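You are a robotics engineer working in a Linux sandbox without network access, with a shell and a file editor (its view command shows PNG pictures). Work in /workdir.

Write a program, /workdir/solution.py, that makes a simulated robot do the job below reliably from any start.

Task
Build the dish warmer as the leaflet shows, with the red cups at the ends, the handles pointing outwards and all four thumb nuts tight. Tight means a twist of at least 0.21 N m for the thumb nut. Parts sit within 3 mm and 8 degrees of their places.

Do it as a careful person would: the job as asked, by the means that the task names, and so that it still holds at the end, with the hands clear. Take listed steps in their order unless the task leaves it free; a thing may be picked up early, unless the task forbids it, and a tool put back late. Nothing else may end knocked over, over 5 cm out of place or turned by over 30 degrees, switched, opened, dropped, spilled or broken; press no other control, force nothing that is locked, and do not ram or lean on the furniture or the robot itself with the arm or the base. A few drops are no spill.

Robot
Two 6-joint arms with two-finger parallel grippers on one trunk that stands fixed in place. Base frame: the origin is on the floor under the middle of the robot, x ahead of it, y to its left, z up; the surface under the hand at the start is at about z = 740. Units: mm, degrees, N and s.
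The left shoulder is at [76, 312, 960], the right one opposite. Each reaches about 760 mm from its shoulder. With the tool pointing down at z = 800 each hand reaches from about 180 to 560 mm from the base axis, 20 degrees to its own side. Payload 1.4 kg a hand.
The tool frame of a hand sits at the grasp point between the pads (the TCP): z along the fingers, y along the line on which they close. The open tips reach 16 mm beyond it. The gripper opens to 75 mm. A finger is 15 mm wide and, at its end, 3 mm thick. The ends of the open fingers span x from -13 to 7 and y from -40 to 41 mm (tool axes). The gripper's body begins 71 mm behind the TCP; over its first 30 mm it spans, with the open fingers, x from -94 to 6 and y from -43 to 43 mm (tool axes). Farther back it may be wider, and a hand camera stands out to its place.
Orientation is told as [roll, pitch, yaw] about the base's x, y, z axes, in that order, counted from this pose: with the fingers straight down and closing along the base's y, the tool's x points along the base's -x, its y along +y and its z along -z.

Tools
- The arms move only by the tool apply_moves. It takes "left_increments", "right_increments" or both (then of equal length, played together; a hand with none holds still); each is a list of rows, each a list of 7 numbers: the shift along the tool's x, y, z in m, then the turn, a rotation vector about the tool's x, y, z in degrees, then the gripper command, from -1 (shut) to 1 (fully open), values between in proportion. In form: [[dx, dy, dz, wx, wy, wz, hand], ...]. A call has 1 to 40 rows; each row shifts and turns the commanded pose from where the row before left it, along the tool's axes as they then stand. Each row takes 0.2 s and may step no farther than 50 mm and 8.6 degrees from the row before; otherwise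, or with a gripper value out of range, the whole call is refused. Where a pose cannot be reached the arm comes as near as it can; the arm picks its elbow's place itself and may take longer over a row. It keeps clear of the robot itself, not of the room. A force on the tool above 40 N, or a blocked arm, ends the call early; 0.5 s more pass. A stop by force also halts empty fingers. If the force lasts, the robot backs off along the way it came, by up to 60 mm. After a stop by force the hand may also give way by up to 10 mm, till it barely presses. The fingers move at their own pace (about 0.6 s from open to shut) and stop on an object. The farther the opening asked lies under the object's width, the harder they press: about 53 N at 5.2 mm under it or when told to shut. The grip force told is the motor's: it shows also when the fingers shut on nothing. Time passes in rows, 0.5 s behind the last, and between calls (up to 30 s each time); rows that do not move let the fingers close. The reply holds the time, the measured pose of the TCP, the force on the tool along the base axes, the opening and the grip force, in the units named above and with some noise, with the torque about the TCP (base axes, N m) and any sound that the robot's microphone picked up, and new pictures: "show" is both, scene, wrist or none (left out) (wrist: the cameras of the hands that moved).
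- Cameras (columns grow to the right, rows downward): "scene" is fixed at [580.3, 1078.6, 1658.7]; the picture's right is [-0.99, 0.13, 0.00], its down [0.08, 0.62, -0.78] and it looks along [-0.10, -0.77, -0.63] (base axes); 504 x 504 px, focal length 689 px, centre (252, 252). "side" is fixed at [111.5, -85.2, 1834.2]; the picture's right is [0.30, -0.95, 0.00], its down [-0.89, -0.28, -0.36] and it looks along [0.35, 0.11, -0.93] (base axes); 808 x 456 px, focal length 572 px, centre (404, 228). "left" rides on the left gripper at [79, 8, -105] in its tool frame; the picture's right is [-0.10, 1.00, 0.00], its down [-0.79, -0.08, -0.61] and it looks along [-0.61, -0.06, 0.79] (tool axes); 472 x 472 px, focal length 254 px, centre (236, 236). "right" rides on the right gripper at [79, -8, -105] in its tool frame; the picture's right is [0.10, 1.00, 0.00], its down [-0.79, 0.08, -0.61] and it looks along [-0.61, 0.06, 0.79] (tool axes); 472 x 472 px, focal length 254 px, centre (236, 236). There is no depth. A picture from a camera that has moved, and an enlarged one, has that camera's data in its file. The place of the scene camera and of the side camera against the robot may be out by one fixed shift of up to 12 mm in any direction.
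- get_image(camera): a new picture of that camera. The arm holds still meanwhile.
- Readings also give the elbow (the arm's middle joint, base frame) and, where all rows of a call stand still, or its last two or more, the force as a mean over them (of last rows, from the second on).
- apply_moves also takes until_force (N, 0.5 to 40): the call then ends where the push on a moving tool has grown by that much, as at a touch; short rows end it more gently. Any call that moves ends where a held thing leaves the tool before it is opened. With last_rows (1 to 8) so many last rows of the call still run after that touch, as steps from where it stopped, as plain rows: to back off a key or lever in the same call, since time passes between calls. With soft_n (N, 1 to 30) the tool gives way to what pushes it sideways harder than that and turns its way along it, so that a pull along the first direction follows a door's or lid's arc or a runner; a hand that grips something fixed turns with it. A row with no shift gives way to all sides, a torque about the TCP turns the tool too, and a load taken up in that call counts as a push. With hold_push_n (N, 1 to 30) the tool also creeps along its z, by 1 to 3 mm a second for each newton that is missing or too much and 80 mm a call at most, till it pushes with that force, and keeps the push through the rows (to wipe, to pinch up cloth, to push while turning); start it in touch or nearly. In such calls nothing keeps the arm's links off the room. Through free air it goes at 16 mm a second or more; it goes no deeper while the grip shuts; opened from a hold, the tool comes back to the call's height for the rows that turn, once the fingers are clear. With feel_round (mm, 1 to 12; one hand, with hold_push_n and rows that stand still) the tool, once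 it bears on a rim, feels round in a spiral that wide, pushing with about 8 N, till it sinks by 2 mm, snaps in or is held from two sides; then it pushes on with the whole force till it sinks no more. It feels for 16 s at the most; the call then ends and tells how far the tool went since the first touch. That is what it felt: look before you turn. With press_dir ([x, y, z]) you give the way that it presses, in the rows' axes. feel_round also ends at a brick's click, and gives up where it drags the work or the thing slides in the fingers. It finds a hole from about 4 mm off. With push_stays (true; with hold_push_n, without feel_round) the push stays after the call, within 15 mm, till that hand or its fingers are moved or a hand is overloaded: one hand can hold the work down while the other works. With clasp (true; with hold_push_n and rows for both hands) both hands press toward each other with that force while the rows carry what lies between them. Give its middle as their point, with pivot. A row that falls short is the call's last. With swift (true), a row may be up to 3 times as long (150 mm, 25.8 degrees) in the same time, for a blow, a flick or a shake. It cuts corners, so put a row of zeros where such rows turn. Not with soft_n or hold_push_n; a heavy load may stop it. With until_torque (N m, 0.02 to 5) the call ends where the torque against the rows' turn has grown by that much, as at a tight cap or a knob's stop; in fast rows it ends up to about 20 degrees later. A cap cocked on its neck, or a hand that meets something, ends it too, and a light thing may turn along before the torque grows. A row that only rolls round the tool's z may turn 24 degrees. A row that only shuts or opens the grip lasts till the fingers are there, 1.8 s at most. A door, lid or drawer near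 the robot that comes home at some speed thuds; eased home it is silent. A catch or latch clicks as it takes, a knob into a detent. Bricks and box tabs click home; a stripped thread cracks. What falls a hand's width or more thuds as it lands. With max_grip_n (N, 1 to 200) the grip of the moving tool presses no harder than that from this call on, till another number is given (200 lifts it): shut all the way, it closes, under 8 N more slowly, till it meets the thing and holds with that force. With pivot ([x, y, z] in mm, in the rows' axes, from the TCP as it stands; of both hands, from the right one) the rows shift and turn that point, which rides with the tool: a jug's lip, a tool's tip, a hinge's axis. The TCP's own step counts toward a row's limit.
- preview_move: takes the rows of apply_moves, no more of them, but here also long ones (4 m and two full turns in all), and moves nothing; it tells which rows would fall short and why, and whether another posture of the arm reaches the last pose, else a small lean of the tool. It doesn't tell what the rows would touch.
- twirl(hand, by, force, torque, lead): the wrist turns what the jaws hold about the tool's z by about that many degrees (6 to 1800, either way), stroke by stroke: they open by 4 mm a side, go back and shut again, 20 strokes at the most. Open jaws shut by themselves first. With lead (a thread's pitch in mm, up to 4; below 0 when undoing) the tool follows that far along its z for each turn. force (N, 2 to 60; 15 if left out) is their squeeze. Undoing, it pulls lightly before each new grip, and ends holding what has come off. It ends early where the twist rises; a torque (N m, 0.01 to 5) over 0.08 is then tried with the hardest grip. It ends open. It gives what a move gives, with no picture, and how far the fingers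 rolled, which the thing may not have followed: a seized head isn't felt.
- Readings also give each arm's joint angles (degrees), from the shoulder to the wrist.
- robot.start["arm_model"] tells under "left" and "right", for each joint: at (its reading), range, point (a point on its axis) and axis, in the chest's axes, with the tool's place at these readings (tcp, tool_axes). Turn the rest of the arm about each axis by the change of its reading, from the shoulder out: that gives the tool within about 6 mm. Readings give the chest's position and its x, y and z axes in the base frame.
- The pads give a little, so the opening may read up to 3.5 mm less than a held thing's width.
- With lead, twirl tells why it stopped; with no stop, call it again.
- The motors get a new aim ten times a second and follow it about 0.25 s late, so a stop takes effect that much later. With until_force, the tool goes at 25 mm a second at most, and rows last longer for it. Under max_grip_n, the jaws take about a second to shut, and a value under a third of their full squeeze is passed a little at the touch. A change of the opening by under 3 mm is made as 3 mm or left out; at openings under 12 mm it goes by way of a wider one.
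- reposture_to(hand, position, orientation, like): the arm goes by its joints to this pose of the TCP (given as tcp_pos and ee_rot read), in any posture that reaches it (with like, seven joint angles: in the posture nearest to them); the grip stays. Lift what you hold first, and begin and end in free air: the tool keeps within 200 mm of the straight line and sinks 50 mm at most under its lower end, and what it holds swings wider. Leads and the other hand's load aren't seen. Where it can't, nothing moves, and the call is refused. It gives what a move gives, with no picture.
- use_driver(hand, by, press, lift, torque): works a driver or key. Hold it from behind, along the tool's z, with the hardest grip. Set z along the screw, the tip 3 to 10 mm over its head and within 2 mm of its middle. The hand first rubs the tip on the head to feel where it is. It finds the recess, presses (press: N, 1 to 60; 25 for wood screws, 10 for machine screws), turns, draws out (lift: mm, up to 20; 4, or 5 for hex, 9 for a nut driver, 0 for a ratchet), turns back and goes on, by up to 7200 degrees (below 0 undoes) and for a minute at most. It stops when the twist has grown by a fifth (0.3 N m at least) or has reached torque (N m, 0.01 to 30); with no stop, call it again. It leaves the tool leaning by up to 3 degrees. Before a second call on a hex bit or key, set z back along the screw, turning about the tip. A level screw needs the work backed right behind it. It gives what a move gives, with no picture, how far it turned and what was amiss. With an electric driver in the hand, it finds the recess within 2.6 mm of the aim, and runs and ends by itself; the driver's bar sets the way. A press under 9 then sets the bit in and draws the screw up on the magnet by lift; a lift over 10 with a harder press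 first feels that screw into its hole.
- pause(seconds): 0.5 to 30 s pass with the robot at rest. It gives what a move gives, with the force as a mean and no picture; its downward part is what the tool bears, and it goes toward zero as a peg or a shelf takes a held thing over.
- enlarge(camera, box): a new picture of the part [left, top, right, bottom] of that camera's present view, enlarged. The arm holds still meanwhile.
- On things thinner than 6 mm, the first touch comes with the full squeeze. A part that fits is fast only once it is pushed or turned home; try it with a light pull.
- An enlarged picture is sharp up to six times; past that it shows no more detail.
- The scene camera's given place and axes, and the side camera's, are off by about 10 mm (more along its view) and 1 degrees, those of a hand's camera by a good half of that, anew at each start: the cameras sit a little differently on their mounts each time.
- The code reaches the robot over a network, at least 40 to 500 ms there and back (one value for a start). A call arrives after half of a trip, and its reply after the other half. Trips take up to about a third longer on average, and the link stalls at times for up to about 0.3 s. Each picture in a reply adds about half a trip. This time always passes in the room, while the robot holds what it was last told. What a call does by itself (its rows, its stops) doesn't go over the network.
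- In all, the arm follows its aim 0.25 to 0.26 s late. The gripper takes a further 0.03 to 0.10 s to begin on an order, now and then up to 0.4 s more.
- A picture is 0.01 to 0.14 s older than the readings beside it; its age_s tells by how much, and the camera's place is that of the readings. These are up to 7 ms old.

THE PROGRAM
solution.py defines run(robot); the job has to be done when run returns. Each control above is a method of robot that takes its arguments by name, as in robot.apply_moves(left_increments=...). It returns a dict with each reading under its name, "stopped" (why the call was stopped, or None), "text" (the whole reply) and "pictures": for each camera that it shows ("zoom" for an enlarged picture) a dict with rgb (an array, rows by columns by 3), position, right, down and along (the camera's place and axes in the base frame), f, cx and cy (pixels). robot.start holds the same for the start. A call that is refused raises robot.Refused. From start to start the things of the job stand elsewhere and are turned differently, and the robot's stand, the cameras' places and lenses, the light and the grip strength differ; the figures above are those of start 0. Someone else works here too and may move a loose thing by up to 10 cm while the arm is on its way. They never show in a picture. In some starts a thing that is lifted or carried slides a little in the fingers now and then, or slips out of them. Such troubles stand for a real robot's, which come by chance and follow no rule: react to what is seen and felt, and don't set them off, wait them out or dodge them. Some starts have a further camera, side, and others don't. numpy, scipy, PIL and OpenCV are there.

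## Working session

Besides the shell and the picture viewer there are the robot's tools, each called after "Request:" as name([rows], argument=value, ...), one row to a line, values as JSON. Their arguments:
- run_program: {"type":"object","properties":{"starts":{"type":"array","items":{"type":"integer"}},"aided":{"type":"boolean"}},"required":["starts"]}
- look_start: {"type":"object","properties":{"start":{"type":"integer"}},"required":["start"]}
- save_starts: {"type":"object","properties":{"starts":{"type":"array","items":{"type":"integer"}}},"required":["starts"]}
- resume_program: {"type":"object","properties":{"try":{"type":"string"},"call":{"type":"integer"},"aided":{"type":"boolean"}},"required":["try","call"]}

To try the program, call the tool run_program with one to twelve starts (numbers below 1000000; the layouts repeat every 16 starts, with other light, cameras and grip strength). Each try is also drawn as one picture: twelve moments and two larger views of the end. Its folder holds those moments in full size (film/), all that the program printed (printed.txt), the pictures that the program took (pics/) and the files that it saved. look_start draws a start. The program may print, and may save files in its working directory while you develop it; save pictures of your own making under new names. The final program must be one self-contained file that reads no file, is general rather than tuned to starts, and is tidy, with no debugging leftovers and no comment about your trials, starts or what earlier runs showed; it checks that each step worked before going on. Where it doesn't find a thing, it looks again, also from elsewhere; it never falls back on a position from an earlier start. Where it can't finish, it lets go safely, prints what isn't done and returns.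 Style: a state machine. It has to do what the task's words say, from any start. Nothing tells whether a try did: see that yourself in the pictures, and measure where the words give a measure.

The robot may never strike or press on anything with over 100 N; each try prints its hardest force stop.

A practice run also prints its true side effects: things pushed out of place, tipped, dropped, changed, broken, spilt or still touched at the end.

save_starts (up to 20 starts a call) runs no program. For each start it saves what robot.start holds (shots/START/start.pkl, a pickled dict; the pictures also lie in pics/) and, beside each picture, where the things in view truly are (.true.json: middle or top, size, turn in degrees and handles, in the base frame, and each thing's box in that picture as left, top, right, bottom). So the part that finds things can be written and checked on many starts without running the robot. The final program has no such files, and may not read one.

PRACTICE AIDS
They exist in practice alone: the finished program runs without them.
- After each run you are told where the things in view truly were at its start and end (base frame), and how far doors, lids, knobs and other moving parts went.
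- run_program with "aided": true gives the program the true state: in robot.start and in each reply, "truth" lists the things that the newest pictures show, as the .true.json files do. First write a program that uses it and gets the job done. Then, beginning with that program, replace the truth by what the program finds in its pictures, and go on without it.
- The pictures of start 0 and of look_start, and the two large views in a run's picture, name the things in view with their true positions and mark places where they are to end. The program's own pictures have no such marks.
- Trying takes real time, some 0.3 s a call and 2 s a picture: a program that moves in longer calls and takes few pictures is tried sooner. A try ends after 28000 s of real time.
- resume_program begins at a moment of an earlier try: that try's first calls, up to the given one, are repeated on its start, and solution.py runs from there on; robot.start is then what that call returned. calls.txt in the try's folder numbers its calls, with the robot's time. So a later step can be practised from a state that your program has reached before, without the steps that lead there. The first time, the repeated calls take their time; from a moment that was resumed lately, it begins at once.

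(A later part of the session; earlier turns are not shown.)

View /tmp/v.png

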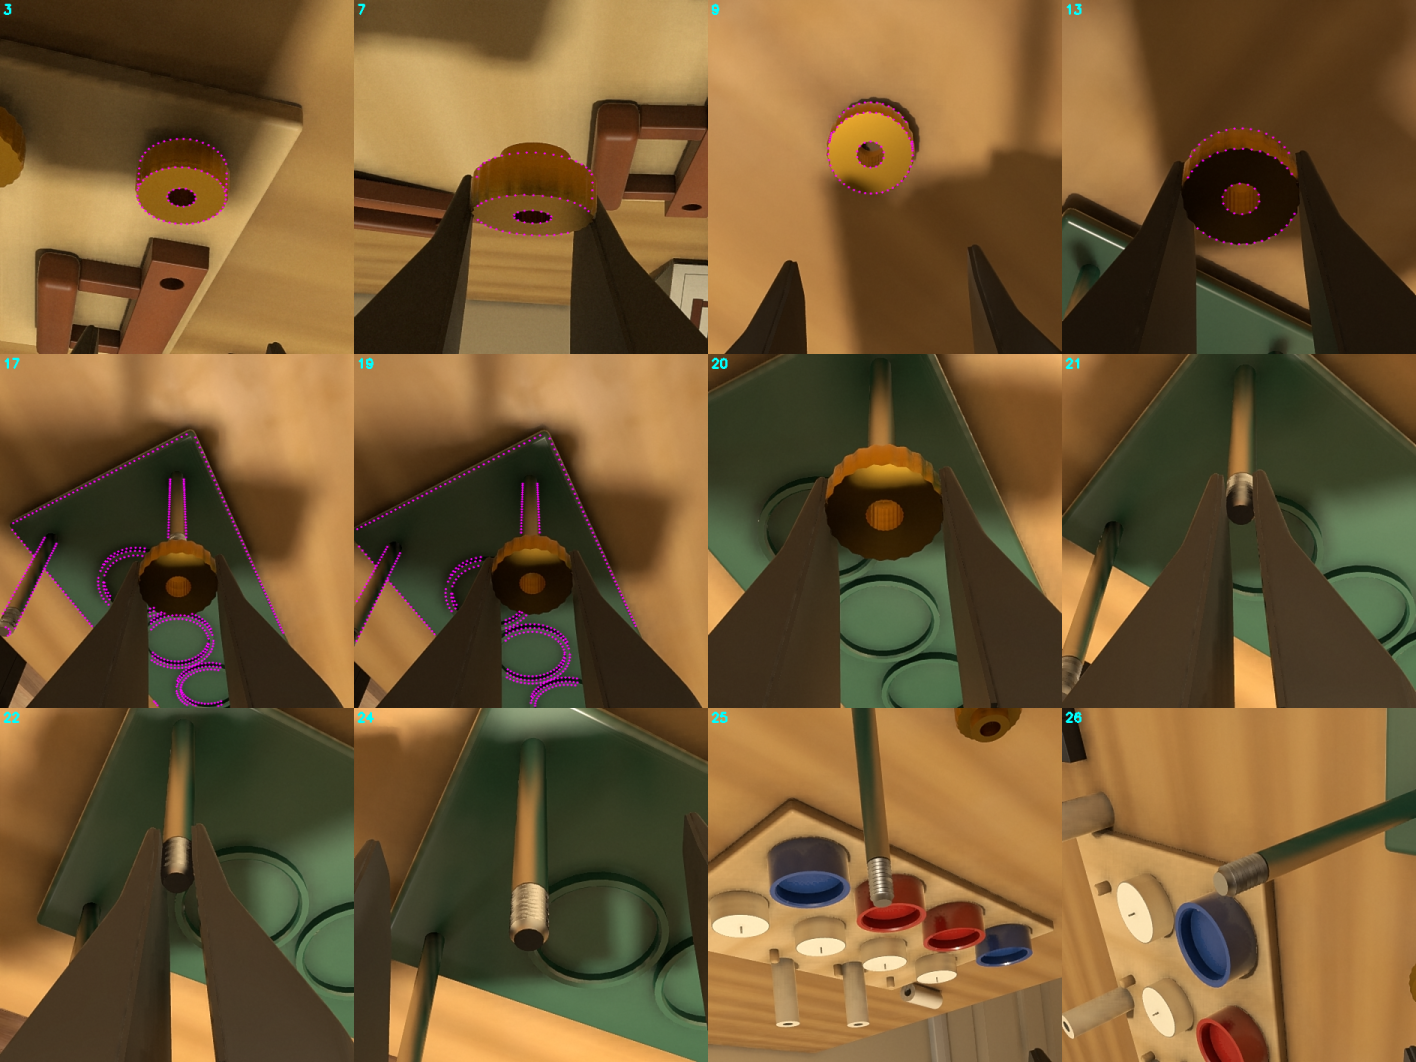

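```bash
cd /workdir; wc -l dev/src/*; cat dev/build.sh; cat dev/src/10_math* dev/src/20_shape* dev/src/25_parts*
```

```text
   102 dev/src/10_math.py
   162 dev/src/20_shape.py
   110 dev/src/25_parts.py
    36 dev/src/27_hand.py
   213 dev/src/30_view.py
   108 dev/src/33_kinds.py
   159 dev/src/35_find.py
   296 dev/src/40_arm.py
    56 dev/src/45_calib.py
    57 dev/src/50_move.py
   253 dev/src/60_plan.py
   582 dev/src/70_job.py
  2134 total
#!/bin/bash
# build.sh [stop] : dev build (with logging); build.sh final : the tidy program
cd /workdir
if [ "$1" = final ]; then cat dev/src/*.py | grep -v '#dev$' | sed 's/  #final$//' > solution.py
else (cat dev/src/*.py | grep -v '#final$'; cat dev/devlog.py; echo "DEV['stop'] = ${1:-99}"; [ -n "$2" ] && cat $2) > solution.py; fi
python3 -m py_compile solution.py && wc -l solution.py
"""Builds the dish warmer of the leaflet with two arms.

Units are mm and degrees, and a pose is a 4 x 4 matrix in the robot's base frame. The file goes
from geometry over vision, arm control and planning to the job itself, which is a state machine.
"""
import itertools
from dataclasses import dataclass, replace
from enum import Enum, auto
from functools import cached_property, lru_cache

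import cv2
import numpy as np
from scipy.optimize import least_squares
from scipy.spatial import ConvexHull
from scipy.spatial.transform import Rotation

# ---------------------------------------------------------------- poses

X, Y, Z = np.eye(3)
RAD = np.pi / 180
TABLE = 740.0
HANDS = ("left", "right")
DOWN = np.diag([-1.0, 1.0, -1.0])


def unit(v):
    return v / np.maximum(np.linalg.norm(v, axis=-1, keepdims=True), 1e-9)


def rot(vector):
    """Rotation matrices of rotation vectors."""
    matrices = Rotation.from_rotvec(np.reshape(vector, (-1, 3)) * RAD).as_matrix()
    return matrices.reshape(np.shape(vector) + (3,))


def rotvec(matrix):
    return Rotation.from_matrix(matrix).as_rotvec() / RAD


def pose(position=(0, 0, 0), rotation=np.eye(3)):
    """One pose, or a stack of them."""
    position, rotation = np.asarray(position, float), np.asarray(rotation, float)
    out = np.zeros(np.broadcast_shapes(position.shape[:-1], rotation.shape[:-2]) + (4, 4))
    out[..., :3, :3], out[..., :3, 3], out[..., 3, 3] = rotation, position, 1
    return out


def spin(angle, axis=Z):
    return pose(rotation=rot(np.multiply.outer(angle, axis)))


def inv(frame):
    return np.linalg.inv(frame)


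def place(frame, points):
    """Points given in a frame (or a stack of frames), in that frame's parent."""
    return np.asarray(points, float) @ np.swapaxes(frame[..., :3, :3], -1, -2) + (
        frame[..., None, :3, 3] if np.ndim(points) > 1 else frame[..., :3, 3])


def nudged(frame, step):
    """The frame shifted by step[:3] and turned about its own origin by step[3:]."""
    return pose(frame[:3, 3] + step[..., :3], rot(step[..., 3:]) @ frame[:3, :3])


def shifted(frame, shift):
    return pose(frame[..., :3, 3] + shift, frame[..., :3, :3])


def gap(frame, other):
    """The step that nudges the frame onto the other one."""
    turn = rotvec(other[..., :3, :3] @ np.swapaxes(frame[..., :3, :3], -1, -2))
    return np.concatenate([other[..., :3, 3] - frame[..., :3, 3], turn], -1)


def close(frame, other, distance, degrees):
    step = gap(frame, other)
    return np.linalg.norm(step[:3]) < distance and np.linalg.norm(step[3:]) < degrees


def angle(a, b):
    return np.degrees(np.arccos(np.clip(np.sum(unit(a) * unit(b), -1), -1, 1)))


def swing(a, b):
    """The shortest rotation vector that turns direction a onto direction b."""
    return unit(np.cross(a, b)) * angle(a, b)


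def heading(frame):
    return np.degrees(np.arctan2(frame[1, 0], frame[0, 0]))


def wrap(degrees):
    return (degrees + 180) % 360 - 180


def spread(across, up, tilt, turn):
    """Covariance of a pose from its standard deviations."""
    return np.diag(np.square([across, across, up, tilt, tilt, turn], dtype=float))


# ---------------------------------------------------------------- shapes

PLANES = 14
NOTHING = np.zeros((0, PLANES, 4))


def hull(points):
    """The convex solid round the points, as rows [n, d] with n.x + d <= 0 inside."""
    planes = np.unique(ConvexHull(points).equations.round(5) + 0.0, axis=0)
    return np.resize(planes, (PLANES, 4))


def corners(low, high):
    return np.array(list(itertools.product(*zip(low, high))), float)


def disc(radius, z, count=12):
    turn = np.arange(count) * 2 * np.pi / count
    return np.c_[radius * np.cos(turn), radius * np.sin(turn), np.full(count, z)]


def clearance(points, radii, solids, enough, floor=TABLE):
    """How far each ball stays from the solids and the table, counted up to enough."""
    radii = np.broadcast_to(radii, points.shape[:-1])
    out = np.minimum(points[..., 2] - radii - floor, enough).ravel()
    balls = np.c_[points.reshape(-1, 3), radii.ravel()].astype(np.float32)
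    box = np.c_[corners(balls[:, :3].min(0), balls[:, :3].max(0)), np.ones(8)]
    apart = (solids @ box.T > enough + radii.max()).all(2).any(1)
    for solid in solids[~apart].astype(np.float32):
        near, close, far = np.arange(len(balls)), balls, -np.inf
        for plane in solid[np.argsort(-solid[:, :3] @ balls[0, :3] - solid[:, 3])]:
            far = np.maximum(far, close @ np.append(plane[:3], np.float32(-1)) + plane[3])
            keep = far < enough
            near, close, far = near[keep], close[keep], far[keep]
            if not len(near):
                break
        out[near] = np.minimum(out[near], far)
    return out.reshape(radii.shape)


def hidden(points, eye, solids, shrink=0.0):
    """Whether a solid stands between the eye and each of the points."""
    if not len(solids) or not len(points):
        return np.zeros(len(points), bool)
    ends = solids @ np.c_[np.vstack([eye, corners(points.min(0), points.max(0))]), np.ones(9)].T
    planes = solids[~(ends > 0).all(2).any(1)].reshape(-1, 4)
    if not len(planes):
        return np.zeros(len(points), bool)
    at_point = (points @ planes[:, :3].T + planes[:, 3] + shrink).reshape(len(points), -1, PLANES)
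    slope = (planes[:, :3] @ eye + planes[:, 3] + shrink).reshape(-1, PLANES) - at_point
    cut = -at_point / np.where(slope == 0, 1e-9, slope)
    enter = np.where(slope < 0, cut, 0).max(-1)
    leave = np.where(slope >= 0, cut, 1).min(-1)
    return ((leave - enter) * np.linalg.norm(eye - points, axis=1)[:, None] > 1.5).any(-1)


class Shape:
    """A rigid thing: the edges that a camera sees of it and the convex solids that it fills."""

    def __init__(self, pitch, tolerance=0.1):
        self.pitch, self.tolerance = pitch, tolerance
        self.edges = np.zeros((0, 15))    # point, tangent, both faces, bevel, shading, weight
        self.flanks = np.zeros((0, 6))    # point on an upright axis, radius, its slope, weight
        self.solids = NOTHING
        self.skin = np.zeros((0, 3))      # the corners of the solids
        self.core = np.zeros((0, 3))      # points well inside them

    def _stations(self, length):
        count = max(1, round(length / self.pitch))
        return (np.arange(count) + 0.5) / count

    def edge(self, points, tangent, face, other, bevel=0.0, shading=0, weight=1.0):
        """Shading is 1 where the first face looks brighter than the other, -1 where darker."""
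        columns = [np.broadcast_to(v, points.shape) for v in (points, tangent, face, other)]
        rest = np.tile([bevel, shading, weight], (len(points), 1))
        self.edges = np.vstack([self.edges, np.hstack(columns + [rest])])

    def line(self, start, end, face, other, **looks):
        start, way = np.array(start, float), np.subtract(end, start)
        self.edge(start + np.outer(self._stations(np.linalg.norm(way)), way), unit(way),
                  face, other, **looks)

    def circle(self, centre, radius, face, other, **looks):
        """The faces are given by their outward and upward parts."""
        out = disc(1, 0, max(12, len(self._stations(2 * np.pi * radius))))
        self.edge(centre + radius * out, np.cross(Z, out), unit(face[0] * out + face[1] * Z),
                  unit(other[0] * out + other[1] * Z), **looks)

    def flank(self, foot, radius, top, top_radius, weight=1.0):
        """The smooth side of an upright cone or cylinder."""
        height = top - foot[2]
        self.flanks = np.vstack([self.flanks] + [
            [*(foot + s * height * Z), radius + s * (top_radius - radius),
             (top_radius - radius) / height, weight] for s in self._stations(height)])

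    def solid(self, points):
        self.solids = np.concatenate([self.solids, hull(points)[None]])
        self.skin = np.vstack([self.skin, points])
        middle = np.mean(points, 0)
        self.core = np.vstack([self.core, middle, middle + 0.7 * (points[::len(points) // 8] - middle)])

    def drum(self, centre, radius, low, high, top_radius=None):
        self.solid(np.vstack([disc(radius, low), disc(top_radius or radius, high)]) + centre)

    def bar(self, low, high, bevel, along=(0, 1, 2), **looks):
        """A box, with its edges along the given axes."""
        self.solid(corners(low, high))
        for axis in along:
            b, c = (axis + 1) % 3, (axis + 2) % 3
            for sb, sc in itertools.product((-1, 1), repeat=2):
                start = np.array(low, float)
                start[b], start[c] = (high if sb > 0 else low)[b], (high if sc > 0 else low)[c]
                end = start.copy()
                start[axis], end[axis] = low[axis] + bevel, high[axis] - bevel
                self.line(start, end, sb * np.eye(3)[b], sc * np.eye(3)[c], bevel=bevel, **looks)

    @cached_property
    def patches(self):
        """Points on the surface, a little way in from its edges, and their normals."""
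        point, a, b = self.edges[:, :3], self.edges[:, 6:9], self.edges[:, 9:12]
        inset, cosine = 1.6 + self.edges[:, 12:13], np.sum(a * b, 1, keepdims=True)
        crease = cosine[:, 0] < 0.9
        out = disc(1, 0)
        flank = self.flanks[:, None, :3] + self.flanks[:, None, 3:4] * out
        return (np.vstack([(point + inset * unit(cosine * a - b))[crease],
                           (point + inset * unit(cosine * b - a))[crease], *flank]),
                np.vstack([a[crease], b[crease], np.tile(out, (len(flank), 1))]))

    def solids_at(self, frame):
        return self.solids @ inv(frame)

    def outline(self, frame, eye):
        """Points, tangents, brighter sides and weights (0 if turned away) of all the edges."""
        eye = place(inv(frame), eye)
        point, tangent, a, b = (self.edges[:, k:k + 3] for k in range(0, 12, 3))
        bevel, shading, weight = self.edges[:, 12:13], self.edges[:, 13:14], self.edges[:, 14]
        core = point - bevel * (a + b)
        sight = unit(eye - core)
        fa, fb = np.sum(a * sight, 1), np.sum(b * sight, 1)
        crease = (fa > 0) & (fb > 0)
        normal = unit(np.where(crease[:, None], a + b, abs(fb)[:, None] * a + abs(fa)[:, None] * b))
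        point = core + bevel * normal
        side = np.cross(tangent, sight)
        first = np.where(fa > 0, np.sum(side * (np.sum(a * b, 1)[:, None] * a - b), 1),
                         np.sum(side * b, 1))
        bright = shading * np.sign(first)[:, None] * side
        weight = weight * (np.maximum(fa, fb) > 0.12) * np.where(
            crease, (np.minimum(fa, fb) > 0.06) / (1 + bevel[:, 0] ** 2), 1)

        centre, radius, slope = self.flanks[:, :3], self.flanks[:, 3], self.flanks[:, 4]
        away = eye - centre
        cosine = (radius + slope * away[:, 2]) / np.maximum(np.hypot(away[:, 0], away[:, 1]), 1e-6)
        turn = np.arctan2(away[:, 1], away[:, 0]) + np.outer([1, -1], np.arccos(cosine.clip(-1, 1)))
        out = np.stack([np.cos(turn), np.sin(turn), 0 * turn], -1)
        point = np.vstack([point, *(centre + radius[:, None] * out)])
        tangent = np.vstack([tangent, *unit(slope[:, None] * out + Z)])
        bright = np.vstack([bright, *(0 * out)])
        weight = np.r_[weight, np.tile(self.flanks[:, 5] * (abs(cosine) < 0.95), 2)]
        rotation = frame[:3, :3].T
        return place(frame, point), tangent @ rotation, bright @ rotation, weight


# ---------------------------------------------------------------- the parts

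ORIGIN = np.zeros(3)
UP, UNDER, OUT, IN = (0, 1), (0, -1), (1, 0), (-1, 0)
PLATE, ROD_TOP = 14.4, 105.0
RODS = np.array([[x, y, 0.0] for x in (-145, 145) for y in (45, -45)])
RINGS = np.array([[x, 12, 0.0] for x in (-90, -30, 30, 90)])
PEG = np.array([0, -44, 0.0])


def base_shape():
    """The origin lies on the table under the plate's middle, and x runs along the plate."""
    shape = Shape(3.0, 0.25)
    shape.solid(corners((-165, -65, 0), (165, 65, PLATE)))
    for s in (-1, 1):
        shape.line((-162, 65 * s, PLATE), (162, 65 * s, PLATE), Z, s * Y, bevel=3.0)
        shape.line((165 * s, -62, PLATE), (165 * s, 62, PLATE), Z, s * X, bevel=3.0)
    for ring, (radius, wall) in itertools.product(RINGS, ((24.2, IN), (27.7, OUT))):
        shape.circle(ring + (PLATE + 4) * Z, radius, UP, wall, shading=1)
        shape.circle(ring + PLATE * Z, radius, UNDER, wall, shading=1, weight=0.6)
    for rod in RODS:
        shape.flank(rod + (PLATE + 2) * Z, 3.95, ROD_TOP - 3, 3.95, weight=0.7)
        shape.circle(rod + ROD_TOP * Z, 3.0, UP, (1, 1), weight=0.5)
        shape.drum(rod, 4.1, PLATE, ROD_TOP)
    shape.flank(PEG + PLATE * Z, 3.95, PLATE + 13, 3.95)
    shape.drum(PEG, 4.1, PLATE, PLATE + 14)
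    return shape


def round_shape(radius, height, holes=(0.0, 0.0), foot=0.0, side_weight=1.0):
    """A drum about its middle, with holes in its top and bottom; its lowest bit may recede."""
    shape = Shape(2.0)
    low, high = foot - height / 2, height / 2
    shape.circle(high * Z, radius, UP, OUT)
    shape.circle(low * Z, radius, UNDER, OUT, weight=side_weight)
    for hole, z, face in zip(holes, (high, -high), (UP, UNDER)):
        if hole:
            shape.circle(z * Z, hole, face, face)
    shape.flank(low * Z, radius, high, radius, weight=side_weight)
    shape.drum(ORIGIN, radius, -high, high)
    return shape


def snuffer_shape():
    """The origin lies where the straight foot goes over into the cone."""
    shape = Shape(1.5)
    shape.circle(-12 * Z, 12.0, UNDER, OUT)
    shape.circle(-12 * Z, 4.5, UNDER, UNDER)
    profile = [(-12, 12.0), (0, 12.0), (18, 4.0), (23, 5.5)]
    for (low, radius), (high, top_radius) in zip(profile, profile[1:]):
        shape.flank(low * Z, radius, high, top_radius)
    shape.circle(23 * Z, 5.5, (0.4, 1), (1, -0.3))
    shape.drum(ORIGIN, 12.0, -12, 0)
    shape.drum(ORIGIN, 12.0, 0, 25, 4.0)
    return shape


def grid_shape():
    """Its ends count for more than its long bars, which look the same all along."""
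    shape = Shape(1.5)
    for rod, s in itertools.product(RODS, (-1, 1)):
        shape.circle(rod + 6 * s * Z, 4.75, (0, s), (0, s))
    shape.pitch = 3.0
    for x in (-145, 145):
        shape.bar((x - 11, -60, -6), (x + 11, 60, 6), 0.0)
    shape.pitch = 12.0
    for y in (-56, -19, 19, 56):
        shape.bar((-134, y - 4, -6), (134, y + 4, 6), 0.6, along=[0])
    return shape


def handle_shape():
    """The origin lies in the middle of the bar with the holes, and x points to the grip."""
    shape = Shape(3.0)
    shape.bar((-11, -60, -5), (11, 60, 5), 0.0)
    shape.bar((36.5, -40, -5), (52, 40, 11), 3.0)
    for s in (-1, 1):
        shape.bar((11, 32 * s - 5, -5), (36.5, 32 * s + 5, 5), 0.6, along=[0])
        shape.circle(45 * s * Y + 5 * Z, 4.75, UP, UP)
        shape.circle(45 * s * Y - 5 * Z, 4.75, UNDER, UNDER)
    return shape


def board_shape(length, pegs):
    """One of the boards that the parts are laid out on; the origin lies in its top."""
    shape = Shape(5.0)
    shape.solid(corners((-95, -length / 2, -8), (95, length / 2, 0)))
    for s in (-1, 1):
        shape.line((95 * s, -length / 2, 0), (95 * s, length / 2, 0), Z, s * X, shading=1)
        shape.line((-95, s * length / 2, 0), (95, s * length / 2, 0), Z, s * Y, shading=1)
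    for peg in np.array(pegs, float):
        shape.flank(peg, 3.5, 10, 3.5, weight=2)
        shape.drum(peg, 4.5, 0, 12)
    return shape


def finger_outline(opening):
    """The dark outline of both fingers as the hand's camera sees it, in the tool's frame."""
    shape = Shape(1.5)
    back = [(6.2, 3.1, 13.4), (6.2, 7.5, -11.6), (6.3, 11.6, -21.6), (6.3, 18.0, -36.5)]
    face = [(-9.0, 0.1, 11.4), (-22.0, 0.4, -2.8), (-30.0, 1.0, -11.8)]
    tip = [(7.3, 0.6, 14.1), (7.3, 2.5, 14.1)]
    for s in (-1, 1):
        for line, outside, count in ((back, s * Y, 1), (face, -s * Y, 1), (tip, Z, 6)):
            points = (np.array(line) + opening / 2 * Y) * [1, s, 1]
            for start, end in zip(points, points[1:]):
                shape.line(start, end, outside, (X - Z + outside) / 3, shading=1, weight=count)
    return shape
```

```bash
cd /workdir; cat dev/src/27_hand* dev/src/30_view* dev/src/33_kinds*
```

```text
# A finger at some places along the tool's z: how far it reaches to -x, and how thick it is.
FINGER = np.array([(-71.0, -94.0, 15.0), (-47.0, -64.0, 23.0), (-11.6, -30.0, 7.5), (16.0, -6.0, 2.7)])
FINGER_BACK = 6.3


def hand_screens(opening):
    """The solids of a hand that block the sight of its own camera, in the tool's frame."""
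    pieces = [corners((-100, -55, -200), (8, 55, -64))]
    for s, k in itertools.product((-1, 1), range(3)):
        pieces.append([(x, s * (opening / 2 + y), z + 0.8) for z, far, thick in FINGER[k:k + 2]
                       for x, y in ((FINGER_BACK + 0.8, -0.8), (FINGER_BACK + 0.8, thick + 0.8),
                                    (far - 0.8, -0.8), (far - 0.8, 3))])
    return np.array([hull(piece) for piece in pieces])


@lru_cache(maxsize=None)
def hand_balls():
    """Balls that make up the shut hand, its camera and its wrist: [x, y, z, radius, finger]."""
    balls = [(79, 0, -105, 26, 0), (40, 0, -122, 16, 0), (-44, 0, -125, 48, 0), (-44, 0, -170, 66, 0)]
    balls += [(x, y, -85, 14, 0) for x in np.linspace(-83, -5, 5) for y in np.linspace(-34, 34, 4)]
    for z in (14.6, 11, 7, 2, -4, -11, -19, -28, -38, -49, -61):
        far, thick = (np.interp(z, FINGER[:, 0], FINGER[:, k]) for k in (1, 2))
        radius = thick / 2
        count = int((FINGER_BACK - far) / max(5, 1.5 * radius)) + 1
        balls += [(x, s * radius, z, radius, s) for s in (-1, 1)
                  for x in np.linspace(far + radius, FINGER_BACK - radius, count)]
    return np.array(balls)


def hand_clearance(tools, opening, solids, enough):
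    """How far the hand stays from everything at each of its poses."""
    balls = hand_balls()
    apart = np.reshape(opening, (-1, 1)) / 2 * tools[:, :3, 1]
    points = place(tools, balls[:, :3]) + balls[:, 4:] * apart[:, None]
    return clearance(points, balls[:, 3], solids, enough).min(-1)

# ---------------------------------------------------------------- fitting shapes to pictures

RANDOM = np.random.default_rng(0)

# The range of each colour in log(red / green), log(blue / green) and log(green).
COLOURS = {
    "red": ((0.42, -0.52, 0), (3, 0.2, 6)),
    "blue": ((-0.9, -0.05, 0), (0.12, 3, 6)),
    "green": ((-0.9, -0.6, 0), (0.0, -0.12, 6)),
    "white": ((-0.12, -0.31, 4.6), (0.16, 0.1, 6)),
    "black": ((-0.05, -0.36, 0), (0.26, 0.1, 4.75)),
    "brass": ((-0.1, -5, 0), (0.8, -0.82, 6)),
    "brown": ((0.46, -0.8, 0), (0.9, -0.3, 6)),
    "pale": ((0.03, -0.52, 4.4), (0.29, -0.25, 6)),
}


class View:
    """A picture, the pose of its camera and the solids known to block its sight."""

    def __init__(self, picture, camera, screens=NOTHING):
        self.rgb = np.ascontiguousarray(picture["rgb"], np.uint8)
        self.size = np.array(self.rgb.shape[1::-1])
        self.f, self.centre = picture["f"], np.array([picture["cx"], picture["cy"]]) - 0.5
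        self.camera, self.screens = camera, screens
        self.suggestions, self._fields = {}, {}

    @cached_property
    def tone(self):
        return cv2.GaussianBlur(16 * np.sqrt(self.rgb.astype(np.float32) + 4), (0, 0), 0.8)

    @cached_property
    def halved(self):
        cx, cy = (self.centre + 0.5) / 2
        small = cv2.resize(self.rgb, None, fx=0.5, fy=0.5, interpolation=cv2.INTER_AREA)
        return View(dict(rgb=small, f=self.f / 2, cx=cx, cy=cy), self.camera, self.screens)

    @cached_property
    def hues(self):
        logs = np.log(cv2.GaussianBlur(self.rgb, (0, 0), 0.8).astype(np.float32) + 4)
        return cv2.transform(logs, np.array([[1.0, -1, 0], [0, -1, 1], [0, 1, 0]]))

    def coloured(self, colour):
        return cv2.inRange(self.hues, *COLOURS[colour])

    @property
    def eye(self):
        return self.camera[:3, 3]

    def project(self, points):
        local = (points - self.eye) @ self.camera[:3, :3]
        return self.centre + self.f * local[..., :2] / np.maximum(local[..., 2:], 1)

    def ray(self, pixels):
        local = np.insert((pixels - self.centre) / self.f, 2, 1.0, axis=-1)
        return local @ self.camera[:3, :3].T

    def on_level(self, pixels, z):
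        ray = self.ray(pixels)
        return self.eye + ray * (z - self.eye[2]) / np.minimum(ray[..., 2:], -1e-3)

    def inside(self, pixels, margin=3):
        return ((pixels >= margin) & (pixels < self.size - margin)).all(-1)

    def field(self, blur):
        """The direction of the sharp edges near each pixel, as a doubled angle."""
        if not self._fields:
            gx, gy = (cv2.Sobel(self.tone, -1, k, 1 - k) / 8 for k in (1, 0))
            xx, xy, yy = (np.einsum("ijk,ijk->ij", a, b) for a, b in ((gx, gx), (gx, gy), (gy, gy)))
            strength = np.sqrt(xx + yy)
            sharp = np.maximum(strength - cv2.GaussianBlur(strength, (0, 0), 2.5), 0)
            scale = sharp ** 2 / (sharp ** 2 + 1.5 ** 2) / (xx + yy + 1e-3)
            self._fields[0] = np.dstack([(xx - yy) * scale, 2 * xy * scale])
        if blur not in self._fields:
            self._fields[blur] = cv2.GaussianBlur(self._fields[0], (0, 0), blur) * max(1, blur / 1.3)
        return self._fields[blur]


def sample(image, pixels):
    return cv2.remap(image, np.ascontiguousarray(pixels, np.float32), None, cv2.INTER_LINEAR)


class Trace:
    """The edges of a shape where a view should show them, and how they move with its pose."""

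    def __init__(self, view, shape, frame, screens=NOTHING, most=None):
        points, tangents, bright, weight = shape.outline(frame, view.eye)
        keep = np.flatnonzero((weight > 0) & view.inside(view.project(points)))
        framed = weight[keep].sum() / max(weight.sum(), 1)
        if most and len(keep) > most:
            keep = keep[np.linspace(0, len(keep) - 1, most).astype(int)]
        if len(shape.solids) > 2:
            keep = keep[~hidden(points[keep], view.eye, shape.solids_at(frame), 1.3)]
        bare = max(len(keep), 1)
        keep = keep[~hidden(points[keep], view.eye, np.concatenate([view.screens, screens]))]
        self.seen = framed * len(keep) / bare
        self.view, self.keep, self.points, self.weight = view, keep, points[keep], weight[keep]
        self.pixels = view.project(self.points)
        axes = view.camera[:3, :3].T
        depth = (self.points - view.eye) @ axes[2]
        slant = (self.pixels - view.centre) / view.f
        shift = (axes[:2] - slant[..., None] * axes[2]) * (view.f / depth)[:, None, None]
        lever = (self.points - frame[:3, 3])[:, None]
        self.motion = np.concatenate([shift, np.cross(lever, shift) * RAD], -1)
        self.along = unit(np.einsum("nij,nj->ni", shift, tangents[keep]))
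        self.normal = self.along[:, ::-1] * [1, -1]
        self.across = np.einsum("ni,nij->nj", self.normal, self.motion)
        self.shading = np.sign(np.einsum("nj,nj->n", self.across[:, :3], bright[keep]))
        nx, ny = self.normal.T
        self.doubled = np.c_[nx * nx - ny * ny, 2 * nx * ny] * self.weight[:, None]

    def match(self, steps, blur):
        """How well the picture's edges agree with the trace after each of the steps."""
        moved = self.pixels + (steps @ self.motion.reshape(-1, 6).T).reshape(len(steps), -1, 2)
        found = sample(self.view.field(blur), moved)
        return found.reshape(len(steps), -1) @ self.doubled.ravel() / self.weight.sum()

    def peaks(self, reach):
        """Offsets along the normals, and strengths, of the edges within reach of the trace."""
        offsets = np.arange(-reach - 1, reach + 1.1, 0.5)
        line = self.pixels[:, None] + offsets[:, None] * self.normal[:, None]
        tone = sum(sample(self.view.tone, line + k * self.along[:, None]) for k in (-1.5, 0, 1.5))
        slope = (tone[:, 2:] - tone[:, :-2]) / 3
        size = np.linalg.norm(slope, axis=2)
        before, here, after = size[:, :-2], size[:, 1:-1], size[:, 2:]
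        peak = (here >= before) & (here > after)
        peak &= slope[:, 1:-1].sum(2) * self.shading[:, None] >= 0
        fine = 0.25 * (before - after) / np.minimum(before - 2 * here + after, -1e-6)
        strength = peak * here ** 2 / (here ** 2 + 4.0 ** 2)
        return offsets[2:-2] + fine.clip(-0.25, 0.25), strength


@dataclass
class Fit:
    frame: np.ndarray
    information: np.ndarray    # what the pictures alone tell about the pose
    support: float             # share of the visible edges that were found
    seen: float                # share of the edges that were visible
    vagueness: float           # by what share the thing's size may be out

    @property
    def merit(self):
        return self.support * min(1, 0.5 + self.seen)


def search(view, shape, frame, doubt, screens):
    """Tries many poses within the doubt, ever closer round the best ones."""
    trace = Trace(view, shape, frame, screens, most=130)
    if len(trace.keep) < 8:
        return frame
    root = np.linalg.cholesky(doubt)
    stretch = trace.across @ root
    sizes, ways = np.linalg.eigh(stretch.T @ stretch / len(stretch))
    sizes, ways = np.sqrt(np.maximum(sizes, 1e-6)), root @ ways
    blurs = [b for b in (8, 5, 3, 2, 1.3) if b <= max(2, sizes.max() / 2)]
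    count = int(np.clip(30 * np.prod(np.maximum(1, sizes / blurs[0])), 400, 4000))
    tries = RANDOM.normal(size=(count, 6)) * 1.2 * (sizes > 0.5)
    for blur in blurs:
        for _ in range(2):
            score = trace.match(tries @ ways.T, blur) - 0.004 * np.sum(tries ** 2, 1)
            best = tries[np.argsort(-score)[:25]]
            shake = RANDOM.normal(size=(250, 6)) * np.minimum(0.7 * blur / sizes, 0.5)
            tries = np.vstack([best, np.repeat(best, 10, 0) + shake * (sizes > 0.5)])
    return nudged(frame, ways @ best[0])


def fit(view, shape, guess, doubt, screens, frame):
    """Draws a shape from a start near the guess onto the edges of a view."""
    prior = np.linalg.inv(doubt)
    for reach, widths in ((6, (2.5, 1.8, 1.3, 1.0)), (3, (1.0, 0.8, 0.7, 0.7))):
        trace = Trace(view, shape, frame, screens, most=400)
        if len(trace.keep) < 6:
            return Fit(guess, np.zeros((6, 6)), 0.0, 0.0, 0.0)
        play = shape.tolerance * view.f / np.median(np.linalg.norm(trace.points - view.eye, axis=1))
        offsets, strength = trace.peaks(reach + round(2 * play))
        step, pull = np.zeros(6), gap(frame, guess)
        for width in np.hypot(widths, play):
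            miss = offsets - (trace.across @ step)[:, None]
            share = strength * np.exp(-0.5 * (miss / width) ** 2)
            total = share.sum(1)
            trust = trace.weight * total / (total + 0.15) / (1 + width ** 2)
            target = (share * miss).sum(1) / (total + 1e-9)
            information = trace.across.T @ (trace.across * trust[:, None])
            step += np.linalg.solve(information + prior,
                                    trace.across.T @ (trust * target) + prior @ (pull - step))
        frame = nudged(frame, step)
    found = (strength * np.exp(-0.5 * miss ** 2 / (1.1 ** 2 + play ** 2))).max(1)
    return Fit(frame, information, float(np.average(found, weights=trace.weight)), trace.seen,
               0.15 / np.linalg.norm(np.ptp(trace.points, axis=0) + 1))


def best_fit(view, shape, guess, doubt, screens=NOTHING, searches=2):
    """The best of a fit that starts at the guess and of some that search round it first."""
    starts = [guess] + [search(view, shape, guess, doubt, screens) for _ in range(searches)]
    if searches and view.f > 2 * np.linalg.norm(guess[:3, 3] - view.eye):
        starts.append(best_fit(view.halved, shape, guess, doubt, screens, searches).frame)
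    fits = [fit(view, shape, guess, doubt, screens, start) for start in starts]
    return max(fits, key=lambda fitted: fitted.merit)


def about(eye, frame, slack):
    """The doubt about where a camera sees a thing, from the doubt about the camera's pose."""
    lever = np.eye(6)
    lever[:3, 3:] = np.cross(np.eye(3), frame[:3, 3] - eye).T * RAD
    return lever @ slack @ lever.T


def blur_of(fitted, eye, slack):
    """The doubt left by a fit: that of its edges, of the camera's pose and of the thing's size."""
    sight = np.r_[fitted.frame[:3, 3] - eye, 0, 0, 0] * fitted.vagueness
    return (2 * np.linalg.inv(fitted.information + 1e-4 * np.eye(6))
            + about(eye, fitted.frame, slack) + np.outer(sight, sight))


# ---------------------------------------------------------------- kinds of things and their seats

@dataclass
class Site:
    """Two opposite faces that the fingers can hold: their middle, normal, distance and height."""
    point: np.ndarray
    axis: np.ndarray
    width: float
    height: float


@dataclass(eq=False)
class Kind:
    name: str
    shape: Shape
    colour: str
    count: int
    rests: list                  # how it may rest: a tilt about its x, and headings worth trying
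    lean: float                  # how far it may lean beyond that
    sites: tuple = ()
    round: bool = False
    mirror: np.ndarray = None    # an axis about which half a turn changes nothing
    weight: float = 0.0

    def resting(self):
        """Its resting poses over the origin of the table."""
        for tilt, headings in self.rests:
            frame = spin(tilt, X)
            frame[2, 3] = TABLE - place(frame, self.shape.skin)[:, 2].min()
            yield from spin(np.array(headings, float)) @ frame

    def alike(self, frame):
        """The poses in which it looks as in this one."""
        frames = frame[None]
        if self.round:
            frames = frame @ spin(np.degrees(np.arctan2(frame[2, 1], frame[2, 0])) + every(15))
        if self.mirror is not None:
            frames = np.concatenate([frames, frames @ spin(180, self.mirror)])
        return frames

    def nearest(self, goal, frame):
        """Of the poses in which it looks as in the goal, the one least turned from the frame."""
        goals = [goal] if self.mirror is None else [goal, goal @ spin(180, self.mirror)]
        if self.round:
            goals = [pose(g[:3, 3], rot(swing(frame[:3, 2], g[:3, 2])) @ frame[:3, :3]) for g in goals]
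        return min(goals, key=lambda g: np.linalg.norm(gap(frame, g)[3:]))


def every(step, end=360):
    return np.arange(0.0, end, step)


UPRIGHT = (0, [0])
NUT_HEIGHT, PITCH = 14.0, 1.5
BASE = Kind("base", base_shape(), "green", 1, [(0, every(6))], 0.5, weight=22.0, sites=[
    Site(rod + 86 * Z, axis, 8, 0) for rod in RODS for axis in disc(1, 0, 18)[:9]])
RED_CUP, BLUE_CUP = (
    Kind(colour + " cup", round_shape(23.5, 20, (20.6, 0)), colour, 2, [UPRIGHT], 8,
         [Site(ORIGIN, Y, 47, 20)], round=True) for colour in ("red", "blue"))
LIGHT = Kind("tea light", round_shape(19, 16), "white", 4, [UPRIGHT], 8,
             [Site(ORIGIN, Y, 38, 16)], round=True)
SNUFFER = Kind("snuffer", snuffer_shape(), "brass", 1, [UPRIGHT, (90, every(24))], 8,
               [Site(-6 * Z, Y, 24, 12)], round=True)
PILLAR = Kind("pillar", round_shape(10, 55, (4.5, 4.5)), "white", 4, [UPRIGHT, (90, every(15, 180))],
              5, [Site(ORIGIN, Y, 20, 55), Site(ORIGIN, Z, 55, 0)], round=True, mirror=Y)
GRID = Kind("grid", grid_shape(), "black", 1, [(0, every(4, 180))], 1, mirror=Z, weight=2.0, sites=[
    Site(np.array([x, y, 0]), X, 22, 12) for x in (-145, 145) for y in (-37.5, 0, 37.5)])
HANDLE = Kind("handle", handle_shape(), "brown", 2, [(0, every(9))], 4, [
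    Site(ORIGIN, X, 22, 10), Site(np.array([44.2, 0, 3]), X, 15.5, 16),
    Site(np.array([24, 32, 0]), Y, 10, 10), Site(np.array([24, -32, 0]), Y, 10, 10)])
NUT = Kind("thumb nut", round_shape(14, NUT_HEIGHT, (4.5, 4.5), 4), "brass", 4,
           [UPRIGHT, (25, every(60))], 8, [Site(2 * Z, Y, 28, 10)], round=True)
BOARDS = [Kind("board", board_shape(length, pegs), "pale", 1, [(0, every(4, 33) - 16)], 0.5)
          for length, pegs in ((280, [(69, y, 0) for y in (-105, -35, 35, 105)]), (240, [(11, -96, 0)]))]
PARTS = [RED_CUP, BLUE_CUP, LIGHT, SNUFFER, PILLAR, GRID, HANDLE, NUT]


@dataclass(eq=False)
class Seat:
    """The place of a part on the base."""
    kind: Kind
    frame: np.ndarray
    entry: float         # how far over its seat the part first meets what takes it
    drop: float = 1.0    # how far over its seat it may be let go
    bite: float = 4.0    # how far past the entry it surely is in

    def holds(self, thing, base):
        step = gap(self.kind.nearest(base.frame @ self.frame, thing.frame), thing.frame)
        return max(np.linalg.norm(step[:2]), abs(step[2]), np.linalg.norm(step[3:]) / 2) < 3


def seats():
    """All the seats, in the order of the leaflet."""
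    pillar_top = PLATE + 55
    grid_top, handle_top = pillar_top + 12, pillar_top + 22
    cups = zip((RED_CUP, BLUE_CUP, BLUE_CUP, RED_CUP), RINGS)
    return (
        [Seat(kind, pose(ring + (PLATE + 10) * Z), 4, 0) for kind, ring in cups]
        + [Seat(LIGHT, pose(ring + (PLATE + 20) * Z), 8, 1) for ring in RINGS]
        + [Seat(SNUFFER, pose(PEG + (PLATE + 12) * Z), 14, 2)]
        + [Seat(PILLAR, pose(rod + (PLATE + 27.5) * Z), ROD_TOP - PLATE, 2) for rod in RODS]
        + [Seat(GRID, pose((pillar_top + 6) * Z), ROD_TOP - pillar_top)]
        + [Seat(HANDLE, spin(turn) @ pose((145, 0, grid_top + 5)), ROD_TOP - grid_top, 2)
           for turn in (0, 180)]
        + [Seat(NUT, pose(rod + (handle_top + NUT_HEIGHT / 2) * Z), ROD_TOP - handle_top, 10, 0.5)
           for rod in RODS])
```

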